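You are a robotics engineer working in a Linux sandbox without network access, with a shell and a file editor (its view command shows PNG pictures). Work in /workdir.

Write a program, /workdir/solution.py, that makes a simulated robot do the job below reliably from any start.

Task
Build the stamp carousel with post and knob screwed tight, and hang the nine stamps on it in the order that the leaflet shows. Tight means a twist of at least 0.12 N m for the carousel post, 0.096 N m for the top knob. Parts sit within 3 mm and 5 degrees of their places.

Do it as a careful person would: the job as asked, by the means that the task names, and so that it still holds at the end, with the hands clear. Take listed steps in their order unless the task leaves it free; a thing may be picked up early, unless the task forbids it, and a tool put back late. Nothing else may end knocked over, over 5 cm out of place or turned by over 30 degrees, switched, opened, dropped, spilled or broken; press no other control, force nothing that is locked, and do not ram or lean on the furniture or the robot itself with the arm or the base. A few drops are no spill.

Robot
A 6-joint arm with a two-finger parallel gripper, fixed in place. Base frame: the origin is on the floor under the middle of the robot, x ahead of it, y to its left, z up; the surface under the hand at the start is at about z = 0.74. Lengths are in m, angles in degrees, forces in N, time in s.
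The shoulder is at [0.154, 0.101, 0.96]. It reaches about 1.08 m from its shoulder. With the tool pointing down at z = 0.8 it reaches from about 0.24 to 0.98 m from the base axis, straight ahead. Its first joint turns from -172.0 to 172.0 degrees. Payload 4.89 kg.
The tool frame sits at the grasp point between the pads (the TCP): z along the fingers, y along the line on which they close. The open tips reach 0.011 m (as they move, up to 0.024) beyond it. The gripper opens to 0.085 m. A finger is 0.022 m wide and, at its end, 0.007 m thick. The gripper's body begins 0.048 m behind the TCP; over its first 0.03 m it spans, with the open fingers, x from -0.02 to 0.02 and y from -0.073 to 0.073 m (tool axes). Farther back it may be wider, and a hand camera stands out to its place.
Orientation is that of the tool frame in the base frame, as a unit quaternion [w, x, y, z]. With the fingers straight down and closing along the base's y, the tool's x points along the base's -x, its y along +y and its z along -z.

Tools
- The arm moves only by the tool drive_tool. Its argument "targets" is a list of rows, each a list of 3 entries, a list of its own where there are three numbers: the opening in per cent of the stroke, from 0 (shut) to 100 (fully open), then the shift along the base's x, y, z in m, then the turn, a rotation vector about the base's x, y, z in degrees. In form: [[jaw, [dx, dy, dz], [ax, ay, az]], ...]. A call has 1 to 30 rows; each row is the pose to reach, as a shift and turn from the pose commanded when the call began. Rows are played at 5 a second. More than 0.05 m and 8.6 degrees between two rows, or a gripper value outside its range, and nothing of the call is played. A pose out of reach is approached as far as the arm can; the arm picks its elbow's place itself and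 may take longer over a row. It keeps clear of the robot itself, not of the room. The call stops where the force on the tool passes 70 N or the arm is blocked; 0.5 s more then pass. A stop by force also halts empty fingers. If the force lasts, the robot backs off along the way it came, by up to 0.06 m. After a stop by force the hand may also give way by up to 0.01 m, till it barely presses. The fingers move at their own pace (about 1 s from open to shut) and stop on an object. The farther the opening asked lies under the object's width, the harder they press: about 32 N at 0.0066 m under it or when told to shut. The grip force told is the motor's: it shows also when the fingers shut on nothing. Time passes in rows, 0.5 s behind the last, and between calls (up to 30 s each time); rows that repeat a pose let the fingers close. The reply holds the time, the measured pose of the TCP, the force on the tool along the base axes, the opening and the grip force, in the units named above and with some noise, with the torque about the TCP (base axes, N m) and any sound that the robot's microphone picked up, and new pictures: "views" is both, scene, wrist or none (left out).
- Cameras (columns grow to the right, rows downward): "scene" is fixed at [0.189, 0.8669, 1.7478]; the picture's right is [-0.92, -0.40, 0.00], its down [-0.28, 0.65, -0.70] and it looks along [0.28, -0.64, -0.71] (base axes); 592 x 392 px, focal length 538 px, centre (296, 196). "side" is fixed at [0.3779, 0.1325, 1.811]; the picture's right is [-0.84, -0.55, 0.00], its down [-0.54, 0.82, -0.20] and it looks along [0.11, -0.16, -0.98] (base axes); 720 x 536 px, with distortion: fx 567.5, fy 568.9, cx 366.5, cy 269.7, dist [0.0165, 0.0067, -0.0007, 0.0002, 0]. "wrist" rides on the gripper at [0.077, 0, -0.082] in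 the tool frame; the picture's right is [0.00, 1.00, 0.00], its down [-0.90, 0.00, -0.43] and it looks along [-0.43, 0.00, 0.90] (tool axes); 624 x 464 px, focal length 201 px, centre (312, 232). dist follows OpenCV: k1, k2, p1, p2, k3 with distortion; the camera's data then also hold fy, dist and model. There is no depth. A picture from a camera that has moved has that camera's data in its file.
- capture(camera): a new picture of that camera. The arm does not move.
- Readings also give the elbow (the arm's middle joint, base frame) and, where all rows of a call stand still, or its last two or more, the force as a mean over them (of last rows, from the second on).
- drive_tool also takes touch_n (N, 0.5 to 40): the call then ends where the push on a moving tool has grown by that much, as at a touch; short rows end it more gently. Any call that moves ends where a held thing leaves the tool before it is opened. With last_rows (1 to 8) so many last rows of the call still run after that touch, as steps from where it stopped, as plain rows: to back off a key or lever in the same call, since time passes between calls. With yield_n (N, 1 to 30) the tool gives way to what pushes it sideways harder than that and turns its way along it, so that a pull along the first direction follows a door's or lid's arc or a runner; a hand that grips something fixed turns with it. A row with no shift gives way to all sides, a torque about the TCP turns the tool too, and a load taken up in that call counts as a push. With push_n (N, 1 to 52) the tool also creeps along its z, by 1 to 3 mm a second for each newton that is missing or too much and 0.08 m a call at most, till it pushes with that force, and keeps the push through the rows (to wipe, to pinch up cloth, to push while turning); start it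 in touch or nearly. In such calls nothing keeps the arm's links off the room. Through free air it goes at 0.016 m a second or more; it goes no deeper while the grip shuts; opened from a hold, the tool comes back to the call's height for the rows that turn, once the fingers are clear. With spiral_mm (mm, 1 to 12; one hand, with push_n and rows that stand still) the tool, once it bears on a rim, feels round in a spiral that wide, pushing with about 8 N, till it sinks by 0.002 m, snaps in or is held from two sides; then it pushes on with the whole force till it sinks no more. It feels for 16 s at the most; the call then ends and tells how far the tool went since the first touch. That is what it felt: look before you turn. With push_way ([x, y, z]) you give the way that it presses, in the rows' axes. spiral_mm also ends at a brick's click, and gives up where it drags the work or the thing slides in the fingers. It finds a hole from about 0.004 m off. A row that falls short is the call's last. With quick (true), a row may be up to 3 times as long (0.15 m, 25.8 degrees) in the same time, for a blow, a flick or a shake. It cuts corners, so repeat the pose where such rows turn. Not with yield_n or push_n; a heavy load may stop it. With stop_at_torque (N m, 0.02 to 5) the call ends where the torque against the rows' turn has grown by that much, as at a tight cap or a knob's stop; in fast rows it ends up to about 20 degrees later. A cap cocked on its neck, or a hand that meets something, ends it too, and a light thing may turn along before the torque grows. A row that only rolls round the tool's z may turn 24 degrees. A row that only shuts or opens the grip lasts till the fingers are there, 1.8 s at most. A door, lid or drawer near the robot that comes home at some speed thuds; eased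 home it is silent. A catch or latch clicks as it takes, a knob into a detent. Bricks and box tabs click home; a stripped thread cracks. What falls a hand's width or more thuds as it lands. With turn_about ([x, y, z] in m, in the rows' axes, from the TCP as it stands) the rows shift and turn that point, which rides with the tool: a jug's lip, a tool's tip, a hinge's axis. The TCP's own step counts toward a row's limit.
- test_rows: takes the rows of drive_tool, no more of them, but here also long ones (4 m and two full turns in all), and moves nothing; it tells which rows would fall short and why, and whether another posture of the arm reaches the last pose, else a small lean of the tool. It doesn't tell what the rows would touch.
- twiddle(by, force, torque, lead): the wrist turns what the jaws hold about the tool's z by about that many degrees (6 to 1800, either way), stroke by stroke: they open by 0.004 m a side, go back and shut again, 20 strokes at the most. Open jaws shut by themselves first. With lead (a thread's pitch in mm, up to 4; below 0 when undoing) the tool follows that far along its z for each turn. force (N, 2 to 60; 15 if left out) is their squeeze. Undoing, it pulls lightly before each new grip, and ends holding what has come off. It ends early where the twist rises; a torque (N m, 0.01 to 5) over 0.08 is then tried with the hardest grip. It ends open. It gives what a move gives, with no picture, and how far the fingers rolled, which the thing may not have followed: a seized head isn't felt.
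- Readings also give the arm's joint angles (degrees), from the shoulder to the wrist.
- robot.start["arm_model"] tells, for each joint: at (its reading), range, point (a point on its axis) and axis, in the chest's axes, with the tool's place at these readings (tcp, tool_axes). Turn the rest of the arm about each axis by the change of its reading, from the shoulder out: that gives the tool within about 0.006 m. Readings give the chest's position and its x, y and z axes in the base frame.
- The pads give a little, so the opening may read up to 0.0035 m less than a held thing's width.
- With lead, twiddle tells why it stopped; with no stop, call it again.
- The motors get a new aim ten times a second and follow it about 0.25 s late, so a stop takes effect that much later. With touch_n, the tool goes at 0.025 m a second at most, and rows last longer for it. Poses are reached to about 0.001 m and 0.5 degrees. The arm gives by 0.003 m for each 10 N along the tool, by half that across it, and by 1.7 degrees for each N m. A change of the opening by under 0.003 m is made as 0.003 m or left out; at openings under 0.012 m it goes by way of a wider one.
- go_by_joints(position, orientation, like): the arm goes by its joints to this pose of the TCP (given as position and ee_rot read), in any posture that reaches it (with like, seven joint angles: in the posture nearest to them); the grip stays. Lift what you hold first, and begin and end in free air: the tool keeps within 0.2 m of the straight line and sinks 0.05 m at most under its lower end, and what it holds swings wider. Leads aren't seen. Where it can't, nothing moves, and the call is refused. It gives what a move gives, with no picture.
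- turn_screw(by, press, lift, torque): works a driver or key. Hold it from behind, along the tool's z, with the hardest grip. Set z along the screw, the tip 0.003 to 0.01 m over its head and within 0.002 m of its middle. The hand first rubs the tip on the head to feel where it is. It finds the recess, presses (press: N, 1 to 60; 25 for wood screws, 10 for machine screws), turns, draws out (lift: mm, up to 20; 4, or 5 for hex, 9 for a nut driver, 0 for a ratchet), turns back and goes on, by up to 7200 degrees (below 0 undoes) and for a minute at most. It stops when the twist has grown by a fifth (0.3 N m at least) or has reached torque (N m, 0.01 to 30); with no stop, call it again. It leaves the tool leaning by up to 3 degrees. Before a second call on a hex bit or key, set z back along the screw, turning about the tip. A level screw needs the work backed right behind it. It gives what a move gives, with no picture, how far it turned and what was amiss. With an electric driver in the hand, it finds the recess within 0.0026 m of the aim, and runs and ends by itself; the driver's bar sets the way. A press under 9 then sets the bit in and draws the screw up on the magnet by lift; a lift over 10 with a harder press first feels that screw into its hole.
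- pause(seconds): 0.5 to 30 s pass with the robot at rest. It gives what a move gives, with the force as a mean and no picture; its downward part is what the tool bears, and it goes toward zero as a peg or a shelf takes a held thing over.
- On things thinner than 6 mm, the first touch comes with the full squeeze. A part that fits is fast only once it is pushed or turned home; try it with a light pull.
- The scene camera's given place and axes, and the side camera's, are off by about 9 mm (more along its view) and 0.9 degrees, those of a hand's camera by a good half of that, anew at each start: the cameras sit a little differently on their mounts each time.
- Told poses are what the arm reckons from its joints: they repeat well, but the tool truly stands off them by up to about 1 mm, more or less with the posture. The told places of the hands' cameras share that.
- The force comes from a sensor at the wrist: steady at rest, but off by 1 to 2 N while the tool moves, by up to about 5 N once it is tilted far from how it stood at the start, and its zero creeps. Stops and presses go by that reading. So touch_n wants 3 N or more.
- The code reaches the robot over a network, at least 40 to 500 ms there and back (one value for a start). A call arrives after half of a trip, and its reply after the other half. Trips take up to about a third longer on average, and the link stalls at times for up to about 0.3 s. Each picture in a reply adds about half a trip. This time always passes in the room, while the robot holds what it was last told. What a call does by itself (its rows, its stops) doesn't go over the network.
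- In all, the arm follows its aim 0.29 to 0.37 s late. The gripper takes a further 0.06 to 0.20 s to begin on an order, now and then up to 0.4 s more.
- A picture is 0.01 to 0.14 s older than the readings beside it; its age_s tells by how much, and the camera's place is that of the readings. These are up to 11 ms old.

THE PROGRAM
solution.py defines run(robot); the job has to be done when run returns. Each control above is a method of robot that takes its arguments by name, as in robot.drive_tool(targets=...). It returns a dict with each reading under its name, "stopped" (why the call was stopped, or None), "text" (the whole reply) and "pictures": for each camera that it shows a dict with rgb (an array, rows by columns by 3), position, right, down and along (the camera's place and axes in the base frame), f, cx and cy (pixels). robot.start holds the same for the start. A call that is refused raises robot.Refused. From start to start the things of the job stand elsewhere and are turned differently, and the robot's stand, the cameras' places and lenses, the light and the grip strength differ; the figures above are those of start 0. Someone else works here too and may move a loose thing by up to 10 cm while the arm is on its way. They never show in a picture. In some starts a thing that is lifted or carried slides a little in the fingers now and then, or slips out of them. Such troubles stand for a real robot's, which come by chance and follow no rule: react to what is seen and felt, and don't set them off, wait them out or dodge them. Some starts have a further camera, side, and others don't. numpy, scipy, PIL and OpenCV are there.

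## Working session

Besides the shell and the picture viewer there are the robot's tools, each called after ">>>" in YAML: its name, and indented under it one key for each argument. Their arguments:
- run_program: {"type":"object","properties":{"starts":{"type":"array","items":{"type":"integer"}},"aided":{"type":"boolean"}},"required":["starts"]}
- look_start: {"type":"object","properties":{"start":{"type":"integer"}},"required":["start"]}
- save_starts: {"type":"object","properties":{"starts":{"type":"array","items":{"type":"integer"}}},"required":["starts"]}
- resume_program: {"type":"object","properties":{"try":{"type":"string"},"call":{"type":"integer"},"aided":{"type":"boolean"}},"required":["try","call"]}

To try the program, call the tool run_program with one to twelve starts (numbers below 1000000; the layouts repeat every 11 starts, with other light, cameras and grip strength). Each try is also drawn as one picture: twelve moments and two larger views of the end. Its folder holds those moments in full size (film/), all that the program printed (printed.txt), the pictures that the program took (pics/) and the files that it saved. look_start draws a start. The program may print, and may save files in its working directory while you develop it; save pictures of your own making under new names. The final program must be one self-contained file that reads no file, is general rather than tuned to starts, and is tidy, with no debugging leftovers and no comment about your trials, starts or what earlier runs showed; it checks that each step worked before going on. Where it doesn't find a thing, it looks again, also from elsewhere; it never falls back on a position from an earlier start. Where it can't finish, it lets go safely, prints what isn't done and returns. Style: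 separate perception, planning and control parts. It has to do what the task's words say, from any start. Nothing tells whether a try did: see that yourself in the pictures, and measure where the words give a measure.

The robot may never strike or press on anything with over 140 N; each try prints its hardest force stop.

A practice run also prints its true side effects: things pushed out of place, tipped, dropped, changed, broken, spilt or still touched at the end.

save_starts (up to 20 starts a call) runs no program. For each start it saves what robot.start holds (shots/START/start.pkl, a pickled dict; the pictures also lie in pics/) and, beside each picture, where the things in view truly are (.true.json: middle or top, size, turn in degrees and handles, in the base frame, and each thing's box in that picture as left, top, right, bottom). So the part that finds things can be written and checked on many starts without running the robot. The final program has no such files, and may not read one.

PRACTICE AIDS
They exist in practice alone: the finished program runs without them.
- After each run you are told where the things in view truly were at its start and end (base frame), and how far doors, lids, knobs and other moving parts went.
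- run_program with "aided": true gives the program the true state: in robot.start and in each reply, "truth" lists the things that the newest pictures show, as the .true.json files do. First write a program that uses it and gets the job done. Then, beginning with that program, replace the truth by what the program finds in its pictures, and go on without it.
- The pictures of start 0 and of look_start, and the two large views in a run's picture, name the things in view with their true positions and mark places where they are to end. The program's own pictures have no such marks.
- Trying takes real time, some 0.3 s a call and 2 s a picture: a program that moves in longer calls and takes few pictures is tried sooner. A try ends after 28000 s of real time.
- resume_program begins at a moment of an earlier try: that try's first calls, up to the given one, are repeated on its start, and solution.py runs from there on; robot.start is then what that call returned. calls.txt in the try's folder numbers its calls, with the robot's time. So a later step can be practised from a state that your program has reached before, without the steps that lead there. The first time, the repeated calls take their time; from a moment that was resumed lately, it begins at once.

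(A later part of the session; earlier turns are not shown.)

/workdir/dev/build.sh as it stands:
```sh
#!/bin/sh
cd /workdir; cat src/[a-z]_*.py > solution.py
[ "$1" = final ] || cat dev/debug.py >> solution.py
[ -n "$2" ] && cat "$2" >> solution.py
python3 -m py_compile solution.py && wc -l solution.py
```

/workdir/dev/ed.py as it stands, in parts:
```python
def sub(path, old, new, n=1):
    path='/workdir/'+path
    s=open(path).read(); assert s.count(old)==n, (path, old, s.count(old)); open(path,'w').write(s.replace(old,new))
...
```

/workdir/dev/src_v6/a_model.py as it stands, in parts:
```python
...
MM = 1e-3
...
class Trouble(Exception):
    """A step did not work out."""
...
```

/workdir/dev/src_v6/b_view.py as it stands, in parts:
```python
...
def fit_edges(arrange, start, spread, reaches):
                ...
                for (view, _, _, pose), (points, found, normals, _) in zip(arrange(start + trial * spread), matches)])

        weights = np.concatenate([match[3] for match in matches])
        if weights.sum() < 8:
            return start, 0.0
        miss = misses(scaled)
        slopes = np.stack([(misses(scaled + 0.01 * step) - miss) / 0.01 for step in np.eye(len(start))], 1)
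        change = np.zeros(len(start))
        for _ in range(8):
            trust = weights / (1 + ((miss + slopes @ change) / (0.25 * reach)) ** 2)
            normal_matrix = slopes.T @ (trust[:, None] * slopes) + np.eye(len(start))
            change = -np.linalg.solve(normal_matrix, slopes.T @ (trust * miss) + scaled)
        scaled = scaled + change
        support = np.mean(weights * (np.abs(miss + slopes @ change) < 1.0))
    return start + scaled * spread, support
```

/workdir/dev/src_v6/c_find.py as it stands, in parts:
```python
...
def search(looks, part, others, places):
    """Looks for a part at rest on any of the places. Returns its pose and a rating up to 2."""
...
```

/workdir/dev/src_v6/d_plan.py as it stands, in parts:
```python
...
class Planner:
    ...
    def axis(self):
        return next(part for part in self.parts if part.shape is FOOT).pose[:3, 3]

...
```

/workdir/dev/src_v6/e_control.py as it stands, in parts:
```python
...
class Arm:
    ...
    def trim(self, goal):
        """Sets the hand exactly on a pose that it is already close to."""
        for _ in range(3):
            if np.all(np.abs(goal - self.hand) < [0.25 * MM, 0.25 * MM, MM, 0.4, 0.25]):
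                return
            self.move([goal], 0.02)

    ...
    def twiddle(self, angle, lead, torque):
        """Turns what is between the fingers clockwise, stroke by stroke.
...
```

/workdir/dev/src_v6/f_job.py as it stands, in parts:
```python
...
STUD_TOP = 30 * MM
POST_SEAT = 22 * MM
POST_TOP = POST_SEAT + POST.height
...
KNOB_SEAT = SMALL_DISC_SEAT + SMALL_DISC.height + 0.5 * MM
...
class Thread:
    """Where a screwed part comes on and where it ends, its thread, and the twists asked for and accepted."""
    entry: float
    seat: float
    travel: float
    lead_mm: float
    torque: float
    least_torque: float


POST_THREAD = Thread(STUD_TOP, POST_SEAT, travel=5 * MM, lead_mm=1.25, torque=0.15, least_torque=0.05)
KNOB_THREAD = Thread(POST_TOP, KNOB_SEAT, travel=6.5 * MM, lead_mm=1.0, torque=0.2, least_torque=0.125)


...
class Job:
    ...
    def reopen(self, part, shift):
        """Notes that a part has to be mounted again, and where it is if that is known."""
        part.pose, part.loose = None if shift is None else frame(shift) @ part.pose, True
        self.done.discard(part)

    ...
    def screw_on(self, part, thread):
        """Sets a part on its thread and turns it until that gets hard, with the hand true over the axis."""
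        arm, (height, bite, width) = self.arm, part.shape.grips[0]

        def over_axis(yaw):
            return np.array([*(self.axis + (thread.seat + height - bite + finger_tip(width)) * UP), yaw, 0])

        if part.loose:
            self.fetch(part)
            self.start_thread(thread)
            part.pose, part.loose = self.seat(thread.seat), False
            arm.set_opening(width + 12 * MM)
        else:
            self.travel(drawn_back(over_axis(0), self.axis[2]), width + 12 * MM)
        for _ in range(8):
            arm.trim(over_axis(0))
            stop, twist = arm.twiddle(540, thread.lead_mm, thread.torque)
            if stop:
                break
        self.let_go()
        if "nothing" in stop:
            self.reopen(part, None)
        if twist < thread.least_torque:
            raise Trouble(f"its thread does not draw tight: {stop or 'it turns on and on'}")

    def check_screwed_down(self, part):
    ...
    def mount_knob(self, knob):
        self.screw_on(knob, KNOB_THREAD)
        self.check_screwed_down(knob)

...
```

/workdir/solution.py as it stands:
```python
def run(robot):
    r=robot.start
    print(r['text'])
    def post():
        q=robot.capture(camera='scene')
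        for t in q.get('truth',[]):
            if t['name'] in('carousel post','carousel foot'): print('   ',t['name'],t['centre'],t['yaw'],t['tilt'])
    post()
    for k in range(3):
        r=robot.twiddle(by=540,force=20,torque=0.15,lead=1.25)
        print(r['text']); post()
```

>>> resume_program:
  try: "031_start99"
  call: 46
  aided: true

```text
start 99: the program ran to its end; ended at 408 s after 7 calls; force stops 0; side effects: none; picture: runs/033_start99/film.png
truly, at the start (base frame, m): spacer tube middle [0.712, 0.092, 0.781], turned -90.0 degrees; large slotted disc middle [0.633, 0.202, 0.756], turned -90.0 degrees; red wooden stamp middle [0.557, -0.108, 0.78], turned 58.0 degrees; orange wooden stamp middle [0.497, 0.116, 0.78], turned 59.0 degrees; yellow wooden stamp middle [0.703, -0.398, 0.753], turned 177.0 degrees; green wooden stamp middle [0.494, 0.282, 0.78], turned -44.0 degrees; blue wooden stamp middle [0.44, 0.064, 0.78], turned -36.0 degrees; small slotted disc middle [0.637, -0.223, 0.756], turned -90.0 degrees; pink wooden stamp middle [0.517, 0.221, 0.78], turned 25.0 degrees; purple wooden stamp middle [0.467, -0.27, 0.78], turned -5.0 degrees; teal wooden stamp middle [0.499, -0.078, 0.78], turned -98.0 degrees; white wooden stamp middle [0.435, 0.35, 0.78], turned -32.0 degrees; carousel post middle [0.692, -0.113, 0.835], turned -90.0 degrees; top knob middle [0.653, -0.371, 0.753], turned -159.0 degrees; carousel foot middle [0.597, 0.002, 0.761], turned -90.0 degrees; green work board middle [0.587, 0.002, 0.748], turned -90.0 degrees
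truly, at the end (base frame, m): spacer tube middle [0.712, 0.092, 0.781], turned -90.0 degrees; large slotted disc middle [0.633, 0.202, 0.756], turned -90.0 degrees; red wooden stamp middle [0.557, -0.108, 0.78], turned 58.0 degrees; orange wooden stamp middle [0.497, 0.116, 0.78], turned 59.0 degrees; yellow wooden stamp middle [0.703, -0.398, 0.753], turned 177.0 degrees; green wooden stamp middle [0.494, 0.282, 0.78], turned -44.0 degrees; blue wooden stamp middle [0.44, 0.064, 0.78], turned -36.0 degrees; small slotted disc middle [0.637, -0.223, 0.756], turned -90.0 degrees; pink wooden stamp middle [0.517, 0.221, 0.78], turned 25.0 degrees; purple wooden stamp middle [0.467, -0.27, 0.78], turned -5.0 degrees; teal wooden stamp middle [0.499, -0.078, 0.78], turned -98.0 degrees; white wooden stamp middle [0.435, 0.35, 0.78], turned -32.0 degrees; carousel post middle [0.597, 0.002, 0.857], turned -59.0 degrees; top knob middle [0.653, -0.371, 0.753], turned -159.0 degrees; carousel foot middle [0.597, 0.002, 0.761], turned -91.0 degrees; green work board middle [0.587, 0.002, 0.748], turned -90.0 degrees
t: 250.7
position: [0.5978, 0.0025, 0.919]
ee_rot: [-0.004, -0.003, 1.0, 0.0]
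ft_force: [-0.4, -0.2, -0.4]
mean force: [-0.37, -0.43, -0.25]
wrist_torque: [0.04, -0.06, 0.02]
width: 0.0159
grasp_force: 0.2
joint angles: [-14.2, 12.7, 0.0, 110.2, 122.5, 90.1, -14.5]
elbow: [0.1521, -0.0158, 1.3749]
chest position: [0.0001, 0.0001, 0.9601]
chest axes: [[1.0, 0.0, 0.0], [0.0, 1.0, 0.0], [0.0, 0.0, 1.0]]
fingers rolled: 540.0
strokes: 7
    carousel post [0.597, 0.002, 0.857] -57.0 0
    carousel foot [0.597, 0.002, 0.761] -90.0 0
t: 293.7
position: [0.5969, 0.0016, 0.9186]
ee_rot: [0.0, 0.001, 1.0, 0.001]
ft_force: [-0.1, 0.1, -0.2]
mean force: [-0.53, 0.5, 0.07]
wrist_torque: [0.0, 0.0, 0.01]
width: 0.0159
grasp_force: 0.0
joint angles: [-14.3, 12.5, 0.0, 110.7, 123.1, 89.9, -14.2]
elbow: [0.151, -0.016, 1.3752]
chest position: [0.0001, 0.0001, 0.9601]
chest axes: [[1.0, 0.0, 0.0], [0.0, 1.0, 0.0], [0.0, 0.0, 1.0]]
fingers rolled: 540.0
strokes: 5
    carousel post [0.597, 0.002, 0.857] -59.0 0
    carousel foot [0.597, 0.002, 0.761] -91.0 0
t: 334.0
position: [0.5978, 0.0023, 0.9182]
ee_rot: [-0.002, 0.504, 0.863, 0.001]
ft_force: [0.7, 0.4, -0.1]
mean force: [0.51, 0.3, 0.04]
wrist_torque: [-0.04, 0.1, 0.01]
width: 0.0159
grasp_force: 0.1
joint angles: [-14.3, 12.6, 0.0, 110.5, 122.9, 89.8, 46.3]
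elbow: [0.152, -0.0163, 1.375]
chest position: [0.0001, 0.0001, 0.9601]
chest axes: [[1.0, 0.0, 0.0], [0.0, 1.0, 0.0], [0.0, 0.0, 1.0]]
fingers rolled: 409.0
strokes: 5
stopped: it turns too hard, or the strokes slip, at about 0.10 N m
    carousel post [0.597, 0.002, 0.857] -59.0 0
    carousel foot [0.597, 0.002, 0.761] -91.0 0
t: 408.0
position: [0.598, 0.0022, 0.9181]
ee_rot: [-0.001, 0.315, 0.949, 0.0]
ft_force: [-0.3, 0.7, -0.2]
mean force: [0.02, 0.64, -0.43]
wrist_torque: [-0.09, -0.03, 0.01]
width: 0.0159
grasp_force: 0.0
joint angles: [-14.2, 12.7, 0.0, 110.4, 123.0, 90.0, 22.5]
elbow: [0.152, -0.0163, 1.375]
chest position: [0.0001, 0.0001, 0.9601]
chest axes: [[1.0, 0.0, 0.0], [0.0, 1.0, 0.0], [0.0, 0.0, 1.0]]
fingers rolled: 476.0
strokes: 10
stopped: it turns too hard, or the strokes slip, at about 0.09 N m
    carousel post [0.597, 0.002, 0.857] -59.0 0
    carousel foot [0.597, 0.002, 0.761] -91.0 0
```

```bash
cd /workdir && cat > dev/tw.py <<'EOF'
import glob,re,collections
C=collections.Counter(); K=collections.Counter(); T=[]
for f in sorted(glob.glob('runs/0[23]*/log.txt')):
    cur=None; n=0
    for l in open(f):
        m=re.search(r'== (.*)',l)
        if m: cur=m[1].strip(); n=0
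        if ' twiddle ' in l:
            n+=1
            tail=l.split('] ',2)[-1]
            if re.search('[a-z]{4}',tail):
                C[cur,n]+=1; K[cur,re.sub(r'^[\d. ]*| [\d.]+ \[.*','',tail.strip())]+=1
        m=re.search(r' tighten ([\d.]+)',l)
        if m: T.append(float(m[1]))
print(sorted(C.items())); 
for k,v in sorted(K.items()): print(v,k)
print(sorted(T))
EOF
python3 dev/tw.py; for s in 93 94 95 96 97 98 99 100 101 102 103; do echo $s $(grep twiddle runs/031_start$s/calls.txt | awk '{print $1}' | tr '\n' ' '); done
```

```text
[(('knob', 4), 39), (('knob', 5), 1), (('post', 3), 41), (('post', 4), 2), (('post', 5), 1)]
40 ('knob', 'the twist at the wrist rose to the torque asked for')
1 ('post', 'it turns too hard, or the strokes slip, at about 0.08 N m')
2 ('post', 'it turns too hard, or the strokes slip, at about 0.09 N m')
7 ('post', 'it turns too hard, or the strokes slip, at about 0.10 N m')
6 ('post', 'it turns too hard, or the strokes slip, at about 0.11 N m')
9 ('post', 'it turns too hard, or the strokes slip, at about 0.12 N m')
1 ('post', 'it turns too hard, or the strokes slip, at about 0.13 N m')
4 ('post', 'it turns too hard, or the strokes slip, at about 0.14 N m')
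14 ('post', 'the twist at the wrist rose to the torque asked for')
[0.15, 0.17, 0.18, 0.19, 0.19, 0.19, 0.2, 0.2, 0.21, 0.21, 0.22, 0.23, 0.23, 0.24, 0.24, 0.25, 0.25, 0.26, 0.26, 0.26, 0.27, 0.27, 0.27, 0.27, 0.27, 0.28, 0.28, 0.29, 0.3, 0.3, 0.3, 0.31, 0.31, 0.31, 0.31, 0.32, 0.32, 0.32, 0.33, 0.34, 0.35, 0.35, 0.36, 0.37, 0.43]
93 44 48 52 302 306 308 312
94 43 47 50 267 271 275 279
95 40 44 48 361 365 368 372
96 56 60 64 68 268 271 273 277
97 43 47 51 289 293 296 300
98 39 42 44 298 302 305 306
99 38 42 46 50 52 56 60 64 85 89 93 95 99 378 382 386 390
100 36 40 44 297 301 304 308
101 36 39 43 265 269 273 277
102 40 42 44 245 247 249 253
103 36 40 44 267 271 274 278
```

```bash
cd /workdir && cat > /tmp/e.py <<'EOF'
exec(open('/workdir/dev/ed.py').read())
sub(f,'''    """Where a screwed part comes on and where it ends, its thread, and the twists asked for and accepted."""
    entry: float
    seat: float
    travel: float
    lead_mm: float
    torque: float
    least_torque: float


POST_THREAD = Thread(STUD_TOP, POST_SEAT, travel=5 * MM, lead_mm=1.25, torque=0.15, least_torque=0.05)
KNOB_THREAD = Thread(POST_TOP, KNOB_SEAT, travel=6.5 * MM, lead_mm=1.0, torque=0.2, least_torque=0.125)
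''','''    """Where a screwed part comes on and where it ends, its thread, and the twist that it is given."""
    entry: float
    seat: float
    travel: float
    lead_mm: float
    torque: float

    @property
    def angle(self):
        return 360 * self.travel / (self.lead_mm * MM)


POST_THREAD = Thread(STUD_TOP, POST_SEAT, travel=5 * MM, lead_mm=1.25, torque=0.15)
KNOB_THREAD = Thread(POST_TOP, KNOB_SEAT, travel=6.5 * MM, lead_mm=1.0, torque=0.2)
KNOB_LEAST_TWIST = 0.125
TWIDDLE_ANGLE = 540
''')
sub(f,'''        """Sets a part on its thread and turns it until that gets hard, with the hand true over the axis."""
''','''        """Sets a part on its thread and turns it down, with the hand true over the axis. Returns the twist it met."""
''')
sub(f,'''        for _ in range(8):
            arm.trim(over_axis(0))
            stop, twist = arm.twiddle(540, thread.lead_mm, thread.torque)
''','''        for _ in range(int(thread.angle / TWIDDLE_ANGLE) + 2):
            arm.trim(over_axis(0))
            stop, twist = arm.twiddle(TWIDDLE_ANGLE, thread.lead_mm, thread.torque)
''')
sub(f,'''            self.reopen(part, None)
        if twist < thread.least_torque:
            raise Trouble(f"its thread does not draw tight: {stop or 'it turns on and on'}")
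''','''            self.reopen(part, None)
            raise Trouble("it has come off its thread")
        return twist
''')
sub(f,'''        self.screw_on(knob, KNOB_THREAD)
''','''        if self.screw_on(knob, KNOB_THREAD) < KNOB_LEAST_TWIST:
            raise Trouble("it is not tight")
''')
EOF
cat dev/ed.py; python3 /tmp/e.py && diff -r src dev/src_v6; sh dev/build.sh && awk 'length>120' src/*.py
```

```text
def sub(path, old, new, n=1):
    path='/workdir/'+path
    s=open(path).read(); assert s.count(old)==n, (path, old, s.count(old)); open(path,'w').write(s.replace(old,new))
a,b,c,d,e,f=('src/a_model.py','src/b_view.py','src/c_find.py','src/d_plan.py','src/e_control.py','src/f_job.py'); dbg='dev/debug.py'
diff -r src/f_job.py dev/src_v6/f_job.py
33c33
<     """Where a screwed part comes on and where it ends, its thread, and the twist that it is given."""
---
>     """Where a screwed part comes on and where it ends, its thread, and the twists asked for and accepted."""
39,42c39
< 
<     @property
<     def angle(self):
<         return 360 * self.travel / (self.lead_mm * MM)
---
>     least_torque: float
45,48c42,43
< POST_THREAD = Thread(STUD_TOP, POST_SEAT, travel=5 * MM, lead_mm=1.25, torque=0.15)
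< KNOB_THREAD = Thread(POST_TOP, KNOB_SEAT, travel=6.5 * MM, lead_mm=1.0, torque=0.2)
< KNOB_LEAST_TWIST = 0.125
< TWIDDLE_ANGLE = 540
---
> POST_THREAD = Thread(STUD_TOP, POST_SEAT, travel=5 * MM, lead_mm=1.25, torque=0.15, least_torque=0.05)
> KNOB_THREAD = Thread(POST_TOP, KNOB_SEAT, travel=6.5 * MM, lead_mm=1.0, torque=0.2, least_torque=0.125)
437c432
<         """Sets a part on its thread and turns it down, with the hand true over the axis. Returns the twist it met."""
---
>         """Sets a part on its thread and turns it until that gets hard, with the hand true over the axis."""
450c445
<         for _ in range(int(thread.angle / TWIDDLE_ANGLE) + 2):
---
>         for _ in range(8):
452c447
<             stop, twist = arm.twiddle(TWIDDLE_ANGLE, thread.lead_mm, thread.torque)
---
>             stop, twist = arm.twiddle(540, thread.lead_mm, thread.torque)
458,459c453,454
<             raise Trouble("it has come off its thread")
<         return twist
---
>         if twist < thread.least_torque:
>             raise Trouble(f"its thread does not draw tight: {stop or 'it turns on and on'}")
517,518c512
<         if self.screw_on(knob, KNOB_THREAD) < KNOB_LEAST_TWIST:
<             raise Trouble("it is not tight")
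---
>         self.screw_on(knob, KNOB_THREAD)
2377 solution.py
```

```bash
cd /workdir && cat src/a_model.py src/b_view.py
```

```text
"""Builds the stamp carousel and hangs the nine stamps on it, guided by the wrist camera.

The file has five parts: the model of parts and hand, perception, planning, control and the job.
Lengths are in metres (drawings in millimetres), angles in degrees. A frame is a 4 x 4 matrix.
A hand pose is (x, y, z, yaw, pitch) of the TCP; at yaw 0 and pitch 0 the fingers point down and
the camera is on the robot's side, and a positive pitch lowers the camera's side.
"""
import contextlib
import functools
import itertools
import re
from dataclasses import dataclass, replace

import cv2
import numpy as np
from scipy import ndimage
from scipy.spatial import cKDTree
from scipy.spatial.transform import Rotation

# ======================================================================================
# Model: frames, parts and the hand
# ======================================================================================

MM = 1e-3
UP = np.array([0.0, 0.0, 1.0])
TABLE_HEIGHT = 0.74
BOARD_THICKNESS = 6 * MM
STROKE = 85 * MM


class Trouble(Exception):
    """A step did not work out."""


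@contextlib.contextmanager
def reporting(title):
    """Prints whatever ends the block early and goes on, so that the hand can always be brought clear."""
    try:
        yield
    except Exception as trouble:
        print(f"{title}: {trouble}.")


def length(vectors):
    return np.linalg.norm(vectors, axis=-1)


def unit(vectors):
    return vectors / np.maximum(length(vectors), 1e-12)[..., None]


def wrap(angle, period=360.0):
    return (angle + period / 2) % period - period / 2


def heading(angle):
    angle = np.radians(angle)
    return np.stack([np.cos(angle), np.sin(angle), np.zeros_like(angle)], -1)


def bearing(vector):
    return np.degrees(np.arctan2(vector[..., 1], vector[..., 0]))


def frame(origin, yaw=0.0, lean=0.0, spin=0.0):
    """Frames whose z leans from the vertical towards `yaw`, then spun about that z."""
    origin = np.asarray(origin, float)
    shape = np.broadcast_shapes(origin.shape[:-1], np.shape(yaw), np.shape(lean), np.shape(spin))
    angles = np.stack([np.broadcast_to(a, shape) for a in (yaw, lean, spin)], -1).reshape(-1, 3)
    result = np.zeros(shape + (4, 4))
    result[..., :3, :3] = Rotation.from_euler("ZYZ", angles, degrees=True).as_matrix().reshape(shape + (3, 3))
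    result[..., :3, 3] = origin
    result[..., 3, 3] = 1.0
    return result


def rigid(shift, rotation_vector):
    result = np.eye(4)
    result[:3, :3] = Rotation.from_rotvec(rotation_vector, degrees=True).as_matrix()
    result[:3, 3] = shift
    return result


def about(point, angle):
    """The motion that turns things about the vertical through a point."""
    return frame(point, angle) @ frame(-point)


def hand_frame(hand):
    hand = np.asarray(hand, float)
    return frame(hand[..., :3], hand[..., 3], 180.0 - hand[..., 4])


def apply(frames, points):
    return points @ np.swapaxes(frames[..., :3, :3], -1, -2) + frames[..., None, :3, 3]


def invert(one_frame):
    return np.linalg.inv(one_frame)


def lean_of(one_frame):
    return np.degrees(np.arccos(np.clip(one_frame[2, 2], -1, 1)))


def is_lying(pose):
    return 30 < lean_of(pose) < 150


def ring(radius, height, count=36):
    return radius * heading(np.arange(count) * 360.0 / count) + height * UP


class Shape:
    """A turned part, drawn as (radius, height) from its bottom to its top.

    grips: (height on the axis, how far the finger tips may pass it, width there).
    rests: the leans at which it can rest on a table. perches: those at which it may lie on other things.
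    painted: the heights that bear its colour.
    seams: (radius, height, up to what distance it shows) of the edges within the silhouette.
    """

    def __init__(self, profile, grips=(), rests=(0,), perches=(0, 12, 24, 60, 75, 90, 105, 120, 180),
                 painted=(0, 999), seams=()):
        self.profile = np.array(profile, float) * MM
        self.grips = np.array(grips, float) * MM
        self.rests, self.perches = rests, perches
        self.painted, self.seams = np.array(painted) * MM, np.array(seams) * MM
        self.radius, self.height = self.profile.max(0)
        self.ends = np.outer([0, self.height], UP)
        self.rings = np.array([ring(r, z) for r, z in self.profile])
        self.sections = [i for i in range(len(self.profile) - 1) if self.profile[i + 1, 1] > self.profile[i, 1]]
        self.skin = self._skin()

    def radius_at(self, height):
        return np.interp(height, self.profile[:, 1], self.profile[:, 0], left=0, right=0)

    def rest_height(self, lean):
        """Height of the part's bottom centre above the surface on which it rests."""
        lean = np.radians(lean)
        return np.max(self.profile[:, 0] * np.sin(lean) - self.profile[:, 1] * np.cos(lean))

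    def distance(self, points):
        """Distance from the part of points given in its own frame."""
        radial, height = length(points[..., :2]), points[..., 2]
        nearest = np.full(radial.shape, np.inf)
        for i in self.sections:
            (r0, z0), (r1, z1) = self.profile[i:i + 2]
            out, over = radial - max(r0, r1), np.maximum(z0 - height, height - z1)
            gap = np.hypot(np.maximum(out, 0), np.maximum(over, 0)) + np.minimum(np.maximum(out, over), 0)
            nearest = np.minimum(nearest, gap)
        return nearest

    def outline(self, eye):
        """Points of the silhouette seen from `eye`, and the directions that lead out of it."""
        corners = np.vstack([[0, 0], self.profile, [0, self.height]])
        runs = np.diff(corners, axis=0)
        normals = unit(runs[:, ::-1] * [1, -1])
        offsets = (normals * corners[:-1]).sum(1) - normals[:, 1] * eye[2]
        points, outward = [], []
        for start, run, normal, offset in zip(corners, runs, normals, offsets):
            reach = normal[0] * length(eye[:2])
            if reach > abs(offset):
                count = max(1, int(length(run) / (2.5 * MM)))
                stations = start + run * ((np.arange(count) + 0.5) / count)[:, None]
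                for side in (-1, 1):
                    way = heading(bearing(eye) + side * np.degrees(np.arccos(offset / reach)))
                    points.append(stations[:, :1] * way + stations[:, 1:] * UP)
                    outward.append(np.tile(normal[0] * way + normal[1] * UP, (count, 1)))
        for i, (radius, height) in enumerate(self.profile):
            if runs[i, 0] * runs[i + 1, 1] > runs[i, 1] * runs[i + 1, 0] + 1e-12:
                ways = ring(1.0, 0.0, int(np.clip(radius / (0.35 * MM), 16, 150)))
                facing = normals[i:i + 2, :1] * (ways @ eye) > offsets[i:i + 2, None]
                ways = ways[facing[0] != facing[1]]
                rim = radius * ways + height * UP
                across = unit(np.cross(np.cross(UP, ways), rim - eye))
                middle = normals[i] + normals[i + 1]
                points.append(rim)
                outward.append(across * np.sign((across * (middle[0] * ways + middle[1] * UP)).sum(1))[:, None])
        return np.vstack(points), np.vstack(outward)

    def inner_edges(self, eye):
        """Points of the seams that are seen from `eye`, and the directions across them."""
        rim = np.reshape([ring(r, z) for r, z, distance in self.seams if length(eye - z * UP) < distance], (-1, 3))
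        rays = rim[:, None] + np.arange(2, 120, 2)[:, None] * MM * unit(eye - rim)[:, None]
        rim = rim[np.all(length(rays[..., :2]) > self.radius_at(rays[..., 2]), 1)]
        return rim, unit(np.cross(np.cross(UP, rim), rim - eye))

    def _skin(self):
        corners = np.vstack([[0, 0], self.profile, [0, self.height]])
        rings = []
        for start, end in zip(corners, corners[1:]):
            for radius, height in np.linspace(start, end, 1 + int(length(end - start) / (18 * MM)), endpoint=False):
                rings.append(ring(radius, height, 1 + int(radius / (2 * MM))))
        return np.vstack(rings)


class Disc(Shape):
    """A plate with a hub and keyholes round its rim; the first keyhole lies along its x."""

    PLATE, KEYHOLE = 3 * MM, 7.5 * MM

    def __init__(self, radius, slots):
        super().__init__([(radius, 0), (radius, 3), (13.5, 3), (13.5, 20)], grips=[(19, 14.5, 27)],
                         perches=(0, 12, 24, 38, 52))
        self.slots = slots
        self.slot_pitch = 360.0 / slots
        self.slot_radius = self.radius - 15 * MM
        mouth = np.degrees(11 * MM / self.radius)
        rim = heading(np.linspace(mouth, self.slot_pitch - mouth, 20))
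        hole = heading(np.linspace(60, 300, 13))
        sides = np.array([(along, side * 5.4, 0) for along in (7, 9, 11) for side in (-1, 1)]) * MM
        points = np.vstack([self.radius * rim, np.vstack([self.KEYHOLE * hole, sides]) + [self.slot_radius, 0, 0]])
        outward = np.vstack([rim, -hole, -unit(sides * [0, 1, 0])])
        turns = frame(np.zeros(3), np.arange(slots) * self.slot_pitch)
        self.edges = apply(turns, points).reshape(-1, 3) + self.PLATE * UP, apply(turns, outward).reshape(-1, 3)

    def outline(self, eye):
        """The edges of the plate's upper face, which stand out more than its silhouette."""
        points, outward = self.edges
        across = unit(np.cross(np.cross(UP, outward), points - eye))
        return points, across * np.sign((across * outward).sum(1))[:, None]


class Edge:
    """A straight edge of the board along its frame's y, with the board on the side of -x."""

    sections = ()
    height = 0.0

    def __init__(self, half_length):
        self.points = np.outer(np.arange(0.02 - half_length, half_length - 0.02, 5 * MM), [0, 1, 0])

    def outline(self, eye):
        points = self.points if eye[0] < 0 else self.points[:0]
        return points, np.tile(unit(np.array([eye[2], 0, -eye[0]])), (len(points), 1))


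FOOT = Shape([(60, 0), (60, 11), (50, 14), (40, 17), (30, 20), (4, 22), (4, 30)])
PEG = Shape([(4, 0), (4, 10)])
POST = Shape([(11, 0), (11, 60), (5, 60), (5, 170), (3, 170), (3, 178)],
             grips=[(151, 23, 10), (48, 9, 22)], rests=(0, 90), perches=(72, 80, 86, 92, 98), seams=[(11, 60, 300)])
LARGE_DISC = Disc(85, 5)
SMALL_DISC = Disc(61, 4)
SPACER = Shape([(11.5, 0), (11.5, 70)], grips=[(54, 11.5, 24)], rests=(0, 90))
KNOB = Shape([(8.7, 0), (8.7, 9), (15, 12.7), (15, 22.2), (12, 25.5)], grips=[(17.5, 9, 30)], rests=(0, 66, 180),
             seams=[(12, 25.5, 140)])
STAMP = Shape([(13, 0), (14, 2.5), (14, 14), (12, 14), (4.5, 23), (4.5, 44), (12.5, 53), (12.5, 64), (8, 69)],
              grips=[(58.5, 9, 25)], rests=(0, 91.5, 180), painted=(14, 69),
              seams=[(12, 14, 175), (12.5, 64, 140), (8, 69, 140)])


@dataclass(eq=False)
class Part:
    name: str
    shape: Shape
    colour: str
    pose: np.ndarray = None
    loose: bool = True

    @property
    def middle(self):
        return self.pose[:3, 3] + self.pose[:3, 2] * self.shape.height / 2

    def distance(self, points):
        return self.shape.distance(apply(invert(self.pose), points))


def finger_tip(opening):
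    """How far the finger tips reach beyond the TCP."""
    return np.sqrt(57 ** 2 - (opening / MM / 2 - 5.3) ** 2) * MM - 33 * MM


def hand_blocks(opening):
    """Fingers and palm as blocks in the tool frame: 2 x 2 x 2 corners each."""
    tip, half = finger_tip(opening) / MM, opening / MM / 2
    levels = [(tip, half, half + 8, 11), (tip - 36, half, half + 14, 11), (tip - 38, half, half + 24, 19),
              (-50, 0.6 * half, half + 36, 20), (-72, 0, 62 + half / 4, 20), (-100, 0, 45, 20)]
    blocks = [[[[(x, side * y, z) for x in (-wide, wide)] for y in (inner, outer)] for z, inner, outer, wide in pair]
              for side in (-1, 1) for pair in zip(levels, levels[1:])]
    blocks.append([[[(x, y, z) for x in (-wide, wide)] for y in (-30, 30)] for z, wide in ((-48, 20), (-85, 36))])
    return np.array(blocks, float) * MM


# ======================================================================================
# Perception
# ======================================================================================

OUT_OF_SIGHT = 9.0
CLEAR_EDGE = 12.0
BOARD_COLOUR = (62, 96, 82)
# Name: tints in the light that gives BOARD_COLOUR, darkest and brightest shade, gloss.
COLOURS = {
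    "board": ([BOARD_COLOUR], 0.5, 1.4, 0),
    "wood": ([(154, 133, 106), (135, 103, 66)], 0.45, 1.4, 0),
    "black": ([(50, 52, 55), (14, 24, 20)], 0.05, 1.6, 0),
    "grey": ([(173, 172, 174), (160, 172, 190)], 0.55, 0.65, 0),
    "white": ([(173, 172, 174), (160, 172, 190)], 0.67, 2.4, 0),
    "red": ([(150, 38, 36)], 0.35, 1.4, 40),
    "orange": ([(171, 90, 24)], 0.45, 1.4, 30),
    "yellow": ([(176, 148, 26)], 0.45, 1.4, 30),
    "green": ([(40, 107, 54)], 0.4, 1.4, 24),
    "teal": ([(26, 113, 116)], 0.4, 1.4, 30),
    "blue": ([(38, 76, 148)], 0.35, 1.4, 40),
    "purple": ([(91, 54, 130)], 0.35, 1.4, 36),
    "pink": ([(165, 98, 128)], 0.45, 1.4, 24),
}
LABELS = {name: label for label, name in enumerate(COLOURS)}
# Grey is white in the shade, or black with a sheen.
MIXES = {
    "black": {"black": 1.0, "grey": 0.8},
    "white": {"white": 1.0, "grey": 1.0},
    "steel": {"white": 1.0, "grey": 1.0, "black": 0.55},
}


class Palette:
    """Names each pixel's colour, with the work board as the reference for light and cast."""

    STEP = 4

    def __init__(self, board_colour):
        self.board_colour = board_colour
        gain = board_colour / BOARD_COLOUR
        swatches, labels = [], []
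        for name, (tints, darkest, brightest, gloss) in COLOURS.items():
            for tint, shade, shine in itertools.product(
                    tints, np.geomspace(darkest, brightest, 40), np.linspace(0, gloss, 1 + gloss // 10)):
                swatch = np.minimum((np.array(tint) * shade + shine) * gain, 255)
                if name == "white" or swatch.min() < 222:
                    swatches.append(swatch)
                    labels.append(LABELS[name])
        levels = np.sqrt(np.arange(self.STEP / 2, 256, self.STEP))
        cube = np.stack(np.meshgrid(levels, levels, levels, indexing="ij"), -1)
        _, nearest = cKDTree(np.sqrt(swatches)).query(cube, distance_upper_bound=1.5)
        self.table = np.array(labels + [len(COLOURS)], np.uint8)[nearest]

    def labels(self, image):
        cells = np.clip(image, 0, 255).astype(int) // self.STEP
        return self.table[cells[..., 0], cells[..., 1], cells[..., 2]]


@dataclass
class Sight:
    """What has been learnt about the camera: how it sits on its mount, and its colours."""
    mount: np.ndarray
    palette: Palette = None


class View:
    """A wrist picture with the frame of the camera that took it."""

    def __init__(self, reply, sight):
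        picture = reply["pictures"]["wrist"]
        self.sight = sight
        self.focal = np.array([picture["f"], picture.get("fy") or picture["f"]])
        self.centre = np.array([picture["cx"], picture["cy"]]) - 0.5
        rgb = np.ascontiguousarray(picture["rgb"])
        if picture.get("dist") is not None:
            lens = np.array([[self.focal[0], 0, self.centre[0]], [0, self.focal[1], self.centre[1]], [0, 0, 1]])
            rgb = cv2.undistort(rgb, lens, np.array(picture["dist"], float))
        self.image = cv2.GaussianBlur(rgb.astype(np.float32), (0, 0), 0.7)
        self.told = np.eye(4)
        axes = np.stack([picture["right"], picture["down"], picture["along"]], 1)
        self.told[:3, :3] = Rotation.from_matrix(axes).as_matrix()
        self.told[:3, 3] = picture["position"]
        self.tool = tool_frame(reply)
        self.opening = float(np.clip(reply["width"], 0, STROKE))
        self._share = None, None

    @property
    def camera(self):
        return self.told @ self.sight.mount

    @property
    def eye(self):
        return self.camera[:3, 3]

    def slopes(self):
        """For each pixel, the products of the colour's changes along columns and rows."""
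        rows, columns = np.gradient(self.image, axis=(0, 1))
        return np.stack([(a * b).sum(2) for a, b in ((columns, columns), (columns, rows), (rows, rows))], -1)

    def labels(self):
        return self.sight.palette.labels(self.image)

    def weight(self, points):
        """How much the picture counts at these points: less, the farther off they are."""
        return np.minimum(0.3 / length(points - self.eye), 1) ** 2

    def pixels(self, points):
        """Pixels of points given in the camera's frame."""
        return self.centre + self.focal * points[..., :2] / np.maximum(points[..., 2:], 0.01)

    def project(self, points):
        camera = self.camera
        return self.pixels((points - camera[:3, 3]) @ camera[:3, :3])

    def share(self, colour):
        """For each pixel, how surely it has that colour.

        Steel shows grey where it lies. Where it stands it mirrors the table, and is merely unlike its surroundings.
        """
        if colour != self._share[0]:
            if colour == "mirror":
                grey, window = self.image.mean(2), np.ones((21, 21), np.uint8)
                dip, bump = (cv2.morphologyEx(grey, kind, window) for kind in (cv2.MORPH_BLACKHAT, cv2.MORPH_TOPHAT))
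                share = np.clip(np.maximum(dip, bump) / grey.clip(20) * 6 - 0.4, 0, 1)
            else:
                mix = MIXES.get(colour, {colour: 1.0})
                share = sum(weight * (self.labels == LABELS[name]) for name, weight in mix.items())
            self._share = colour, cv2.GaussianBlur(share.astype(np.float32), (0, 0), 1.0)
        return self._share[1]

    def blank(self):
        return np.zeros(self.image.shape[:2], np.float32)

    def paint(self, canvas, points, value):
        hull = cv2.convexHull(np.round(self.project(points.reshape(-1, 3)) * 16).astype(np.int32))
        cv2.fillConvexPoly(canvas, hull, float(value), shift=4)

    def silhouette(self, shape, pose):
        canvas = self.blank()
        for i in shape.sections:
            self.paint(canvas, apply(pose, shape.rings[i:i + 2]), 1)
        return canvas

    def cover(self, parts=()):
        """For each pixel, the height below which the hand or one of the parts hides things."""
        canvas = self.blank()
        pieces = [apply(part.pose, part.shape.rings[i:i + 2]) for part in parts for i in part.shape.sections]
        camera = self.camera
        for piece in sorted(pieces, key=lambda points: points[..., 2].max()):
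            if ((piece - camera[:3, 3]) @ camera[:3, 2]).min() > 0.01:
                self.paint(canvas, piece, piece[..., 2].max())
        for block in hand_blocks(self.opening):
            self.paint(canvas, apply(self.tool, block), OUT_OF_SIGHT)
        canvas[[0, 1, -2, -1]] = canvas[:, [0, 1, -2, -1]] = OUT_OF_SIGHT
        return cv2.dilate(canvas, np.ones((3, 3)))

    def steps(self, pixels, normals, reach):
        """Offsets along each normal, and how sharply the colour changes at each."""
        offsets = np.arange(-reach - 1.0, reach + 1.1, 0.5)
        line = (pixels[:, None] + offsets[:, None] * normals[:, None]).astype(np.float32)
        colours = cv2.remap(self.image, line[..., 0], line[..., 1], cv2.INTER_CUBIC)
        return offsets[1:-1], length(colours[:, 2:] - colours[:, :-2])

    def nearest_edges(self, pixels, normals, reach):
        """Offset of the clearest edge near each pixel along its normal, and the edge's strength."""
        offsets, steps = self.steps(pixels, normals, reach)
        left, here, right = steps[:, :-2], steps[:, 1:-1], steps[:, 2:]
        offsets = offsets[1:-1]
        peaks = np.where((here >= left) & (here > right), here, 0)
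        pick = np.arange(len(pixels)), np.argmax(np.minimum(peaks, 30) / (1 + (offsets / reach) ** 2), 1)
        bend = np.minimum(left[pick] - 2 * here[pick] + right[pick], -1e-6)
        return offsets[pick[1]] + 0.25 * np.clip((left[pick] - right[pick]) / bend, -2, 2), peaks[pick]


def tool_frame(reply):
    w, x, y, z = reply["ee_rot"]
    return rigid(reply["position"], Rotation.from_quat([x, y, z, w]).as_rotvec(degrees=True))


def sample(image, pixels):
    columns = np.clip(np.round(pixels[..., 0]), 0, image.shape[1] - 1).astype(int)
    rows = np.clip(np.round(pixels[..., 1]), 0, image.shape[0] - 1).astype(int)
    return image[rows, columns]


def visible_outline(view, shape, pose, cover):
    """The shape's unhidden edge points in its own frame, their pixels and their normals."""
    eye = apply(invert(pose), view.eye[None])[0]
    points, outward = shape.outline(eye)
    if type(shape) is Shape:
        pixels, normals = edge_pixels(view, pose, points, outward)
        outer = sample(view.silhouette(shape, pose), pixels + 2 * normals) == 0
        points, outward = (np.vstack([a[outer], b]) for a, b in zip((points, outward), shape.inner_edges(eye)))
    pixels, normals = edge_pixels(view, pose, points, outward)
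    hidden_below = np.maximum(sample(cover, pixels - 1.5 * normals), sample(cover, pixels + 1.5 * normals))
    free = hidden_below < apply(pose, points)[:, 2] + 4 * MM
    return points[free], pixels[free], normals[free]


def edge_pixels(view, pose, points, outward):
    """Pixels of edge points and the edges' normals in the picture."""
    seen = invert(view.camera) @ pose
    points, outward = apply(seen, points), outward @ seen[:3, :3].T
    return view.pixels(points), unit(outward[:, :2])


def edge_match(view, cover, shape, poses, way=(0, 1)):
    """For poses that differ little, how well the outline lies on edges, above all those across a way in the picture."""
    points, _, normals = visible_outline(view, shape, poses[len(poses) // 2], cover)
    across = normals[:, [0, 0, 1]] * normals[:, [0, 1, 1]] * [1, 2, 1]
    steps = np.sqrt(np.abs((sample(view.slopes, view.project(apply(poses, points))) * across).sum(-1)))
    weights = 0.2 + (normals @ way) ** 2
    return 2 * (steps / (steps + CLEAR_EDGE)) @ weights / (weights.sum() + 3)


def fit_edges(arrange, start, spread, reaches):
    """Adjusts parameters until the outlines that they give lie on the pictures' edges.

    arrange(parameters) lists (view, cover, shape, pose). Returns the parameters and the share
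    of the outlines that found an edge.
    """
    start, spread = np.array(start, float), np.array(spread, float)
    scaled, support = np.zeros(len(start)), 0.0
    for reach in reaches:
        matches = []
        for view, cover, shape, pose in arrange(start + scaled * spread):
            points, pixels, normals = visible_outline(view, shape, pose, cover)
            offsets, strengths = view.nearest_edges(pixels, normals, reach) if len(points) else np.zeros((2, 0))
            weights = np.clip(strengths / CLEAR_EDGE - 0.3, 0, 1)
            matches.append((points, pixels + offsets[:, None] * normals, normals, weights))

        def misses(trial):
            return np.concatenate([
                ((view.project(apply(pose, points)) - found) * normals).sum(1)
                for (view, _, _, pose), (points, found, normals, _) in zip(arrange(start + trial * spread), matches)])

        weights = np.concatenate([match[3] for match in matches])
        if weights.sum() < 8:
            return start, 0.0
        miss = misses(scaled)
        slopes = np.stack([(misses(scaled + 0.01 * step) - miss) / 0.01 for step in np.eye(len(start))], 1)
        change = np.zeros(len(start))
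        for _ in range(8):
            trust = weights / (1 + ((miss + slopes @ change) / (0.25 * reach)) ** 2)
            normal_matrix = slopes.T @ (trust[:, None] * slopes) + np.eye(len(start))
            change = -np.linalg.solve(normal_matrix, slopes.T @ (trust * miss) + scaled)
        scaled = scaled + change
        support = np.mean(weights * (np.abs(miss + slopes @ change) < 1.0))
    return start + scaled * spread, support
```

```bash
cd /workdir && cat > dev/_deaf.py <<'EOF'

_tw=Arm.twiddle
def _deaf(self,angle,lead,torque):
    r=_tw(self,angle,lead,torque)
    return ("",0.0) if lead>1.1 else r
Arm.twiddle=_deaf
EOF
sh dev/build.sh dbg dev/_deaf.py
```

```text
2383 solution.py
```

>>> run_program:
  starts: [99,96]
  aided: true

```text
start 99: the program ran to its end; ended at 1345 s after 442 calls; force stops 0; side effects: none; picture: runs/034_start99/film.png
truly, at the start (base frame, m): spacer tube middle [0.712, 0.092, 0.781], turned -90.0 degrees; large slotted disc middle [0.633, 0.202, 0.756], turned -90.0 degrees; red wooden stamp middle [0.557, -0.108, 0.78], turned 58.0 degrees; orange wooden stamp middle [0.497, 0.116, 0.78], turned 59.0 degrees; yellow wooden stamp middle [0.703, -0.398, 0.753], turned 177.0 degrees; green wooden stamp middle [0.494, 0.282, 0.78], turned -44.0 degrees; blue wooden stamp middle [0.44, 0.064, 0.78], turned -36.0 degrees; small slotted disc middle [0.637, -0.223, 0.756], turned -90.0 degrees; pink wooden stamp middle [0.517, 0.221, 0.78], turned 25.0 degrees; purple wooden stamp middle [0.467, -0.27, 0.78], turned -5.0 degrees; teal wooden stamp middle [0.499, -0.078, 0.78], turned -98.0 degrees; white wooden stamp middle [0.435, 0.35, 0.78], turned -32.0 degrees; carousel post middle [0.692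, -0.113, 0.835], turned -90.0 degrees; top knob middle [0.653, -0.371, 0.753], turned -159.0 degrees; carousel foot middle [0.597, 0.002, 0.761], turned -90.0 degrees; green work board middle [0.587, 0.002, 0.748], turned -90.0 degrees
truly, at the end (base frame, m): spacer tube middle [0.597, 0.002, 0.883], turned -124.0 degrees; large slotted disc middle [0.599, 0.002, 0.838], turned -91.0 degrees; red wooden stamp middle [0.528, 0.003, 0.819], turned -28.0 degrees; orange wooden stamp middle [0.575, -0.064, 0.819], turned -11.0 degrees; yellow wooden stamp middle [0.654, -0.04, 0.819], turned 63.0 degrees; green wooden stamp middle [0.655, 0.042, 0.819], turned 175.0 degrees; blue wooden stamp middle [0.577, 0.069, 0.819], turned 130.0 degrees; small slotted disc middle [0.598, 0.002, 0.928], turned -92.0 degrees; pink wooden stamp middle [0.551, 0.004, 0.909], turned -21.0 degrees; purple wooden stamp middle [0.596, -0.045, 0.909], turned 83.0 degrees; teal wooden stamp middle [0.644, 0.0, 0.909], turned 165.0 degrees; white wooden stamp middle [0.599, 0.048, 0.909], turned 56.0 degrees; carousel post middle [0.597, 0.002, 0.857], turned -91.0 degrees; top knob middle [0.597, 0.002, 0.952], turned -90.0 degrees; carousel foot middle [0.597, 0.002, 0.761], turned -91.0 degrees; green work board middle [0.587, 0.002, 0.748], turned -90.0 degrees
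green stamp: it slipped out of the fingers.
The carousel is built and all nine stamps hang on it.

start 96: the program ran to its end; ended at 1285 s after 424 calls; force stops 0; side effects: none; picture: runs/034_start96/film.png
truly, at the start (base frame, m): spacer tube middle [0.862, 0.042, 0.781], turned -90.0 degrees; large slotted disc middle [0.783, 0.152, 0.756], turned -90.0 degrees; red wooden stamp middle [0.591, -0.169, 0.78], turned 169.0 degrees; orange wooden stamp middle [0.608, 0.051, 0.78], turned -60.0 degrees; yellow wooden stamp middle [0.679, -0.184, 0.78], turned 149.0 degrees; green wooden stamp middle [0.657, 0.079, 0.78], turned 104.0 degrees; blue wooden stamp middle [0.597, -0.002, 0.78], turned -146.0 degrees; small slotted disc middle [0.787, -0.273, 0.756], turned -90.0 degrees; pink wooden stamp middle [0.663, 0.132, 0.78], turned 73.0 degrees; purple wooden stamp middle [0.844, -0.451, 0.753], turned 6.0 degrees; teal wooden stamp middle [0.885, -0.179, 0.78], turned -29.0 degrees; white wooden stamp middle [0.81, 0.354, 0.753], turned -179.0 degrees; carousel post middle [0.842, -0.163, 0.835], turned -90.0 degrees; top knob middle [0.639, -0.378, 0.759], turned 106.0 degrees
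truly, at the end (base frame, m): spacer tube middle [0.746, -0.049, 0.883], turned -75.0 degrees; large slotted disc middle [0.747, -0.05, 0.838], turned -163.0 degrees; red wooden stamp middle [0.677, -0.048, 0.819], turned 104.0 degrees; orange wooden stamp middle [0.724, -0.115, 0.819], turned -122.0 degrees; yellow wooden stamp middle [0.803, -0.091, 0.819], turned 66.0 degrees; green wooden stamp middle [0.804, -0.009, 0.819], turned 66.0 degrees; blue wooden stamp middle [0.726, 0.018, 0.819], turned 80.0 degrees; small slotted disc middle [0.747, -0.049, 0.928], turned -91.0 degrees; pink wooden stamp middle [0.7, -0.048, 0.909], turned 162.0 degrees; purple wooden stamp middle [0.746, -0.095, 0.909], turned -78.0 degrees; teal wooden stamp middle [0.793, -0.049, 0.909], turned -120.0 degrees; white wooden stamp middle [0.748, -0.002, 0.909], turned 167.0 degrees; carousel post middle [0.747, -0.049, 0.857], turned 149.0 degrees; top knob middle [0.747, -0.049, 0.952], turned 104.0 degrees; carousel foot middle [0.747, -0.049, 0.761], turned -90.0 degrees; green work board middle [0.737, -0.048, 0.748], turned -90.0 degrees
The carousel is built and all nine stamps hang on it.
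```

```bash
cd /workdir && for s in 96 99; do echo == $s; grep -E "twiddle|twist|tighten|threaded|RECOVER|== post" runs/034_start$s/log.txt | cut -c1-170; done; python3 dev/chk.py 034
```

```text
== 96
 115.4 c39 p17 == post
 155.3 c53 p19  threaded [0.2, 1.5, -4.2] [-0.5  0.9 -0.1]
 202.0 c58 p19    twiddle None [0.7469, -0.0482, 0.9175] [0.0, -0.5, 0.8] 0.0161  540.0 [] 
 245.0 c61 p19    twiddle None [0.7472, -0.0483, 0.9185] [0.0, -0.5, 0.3] 0.0161  540.0 [] 
 285.9 c63 p19    twiddle None [0.7466, -0.0472, 0.919] [-0.1, -0.3, 0.3] 0.0168 it turns too hard, or the strokes slip, at about 0.12 N m 410.0 [] 
 321.9 c67 p19    twiddle None [0.7473, -0.0499, 0.92] [0.3, -0.4, 0.7] 0.0161 it turns too hard, or the strokes slip, at about 0.11 N m 230.0 [] 
 341.7 c76 p20   twist -0.047 yaw 14.9
 343.2 c77 p20   twist 0.150 yaw 13.3
 344.8 c78 p20   twist 0.152 yaw 11.5
 346.3 c79 p20   twist 0.147 yaw 9.4
 347.9 c80 p20   twist 0.199 yaw 7.5
 349.4 c81 p20   twist 0.182 yaw 5.4
 351.0 c82 p20   twist 0.252 yaw 3.5
 352.5 c83 p20   twist 0.273 yaw 1.6
 354.1 c84 p20   twist 0.235 yaw -0.5
 355.6 c85 p20   twist 0.313 yaw -2.5
 355.6 c85 p20  tighten 0.32 [0.738, -0.048, 0.828, -2.467, 37.96]
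 762.7 c263 p54  threaded [0.2, 1.1, -0.4] [-0.4  0.5  0.6]
 811.0 c268 p54    twiddle None [0.7469, -0.0484, 0.9689] [0.0, -0.9, 1.0] 0.0439  540.0 [] 
 853.4 c270 p54    twiddle None [0.7469, -0.0484, 0.9694] [0.3, -0.6, 0.5] 0.0439  540.0 [] 
 896.2 c272 p54    twiddle None [0.7468, -0.0486, 0.9696] [0.2, -0.8, 0.8] 0.0439  540.0 [] 
 939.3 c275 p54    twiddle None [0.7471, -0.0483, 0.9701] [0.7, -0.7, 0.6] 0.0444 the twist at the wrist rose to the torque asked for 481.0 [] 
== 99
  42.4 c19 p9 == post
  89.4 c32 p11  threaded [-1.3, -0.6, -3.7] [ 1.7  4.2 -1. ]
 141.2 c38 p11    twiddle None [0.5983, 0.0019, 0.9186] [-0.2, -0.5, -0.1] 0.0159  540.0 [] 
 182.4 c40 p11    twiddle None [0.5977, 0.0016, 0.9181] [0.2, 0.4, -0.4] 0.0159  540.0 [] 
 244.3 c44 p11    twiddle None [0.5973, 0.0018, 0.9182] [-0.4, 0.5, -0.1] 0.0159 it turns too hard, or the strokes slip, at about 0.09 N m 530.0 [] 
 307.1 c48 p11    twiddle None [0.5969, 0.0025, 0.9192] [0.7, 0.5, 0.0] 0.0159  540.0 [] 
 323.8 c56 p12   twist -0.014 yaw 14.9
 325.3 c57 p12   twist 0.129 yaw 13.0
 326.8 c58 p12   twist 0.141 yaw 11.3
 328.3 c59 p12   twist 0.147 yaw 9.1
 329.8 c60 p12   twist 0.031 yaw 6.9
 331.3 c61 p12   twist 0.063 yaw 5.1
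 332.8 c62 p12   twist 0.105 yaw 3.0
 334.3 c63 p12   twist 0.135 yaw 1.0
 335.8 c64 p12   twist 0.156 yaw -1.0
 337.3 c65 p12   twist 0.133 yaw -2.8
 338.8 c66 p12   twist 0.134 yaw -4.7
 340.3 c67 p12   twist 0.135 yaw -6.7
 341.8 c68 p12   twist 0.207 yaw -8.6
 341.8 c68 p12  tighten 0.18 [0.591, 0.003, 0.828, -8.637, 38.182]
 522.9 c150 p29 RECOVER green stamp Trouble: it slipped out of the fingers ['hang', 'clear_away', 'restage', 'set_down', 'travel', 'move', '_play', '_call', '_call']
 923.9 c325 p64  threaded [-0.3, 0.9, 0.7] [-1.3  0.1 -1.3]
 970.0 c328 p64    twiddle None [0.598, 0.0018, 0.9691] [-0.4, 0.5, -0.1] 0.0444  540.0 [] 
1012.4 c330 p64    twiddle None [0.5982, 0.0015, 0.9696] [-0.2, 0.2, -0.1] 0.044  540.0 [] 
1057.4 c334 p64    twiddle None [0.5969, 0.0019, 0.9693] [-0.3, 0.9, -0.5] 0.044  540.0 [] 
1101.7 c338 p64    twiddle None [0.5977, 0.0021, 0.9688] [0.2, 1.0, 0.4] 0.044 the twist at the wrist rose to the torque asked for 480.0 [] 
034_start96 t 1277 footframe 1.5 worst orange 1.5 foot -90.0 discs -163.0 -91.0 trueup 0 []
034_start99 t 1336 footframe 1.6 worst teal 2.2 foot -91.0 discs -91.0 -92.0 trueup 1 ["it slipped out of the fingers ['hang', 'clear_away"]
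```

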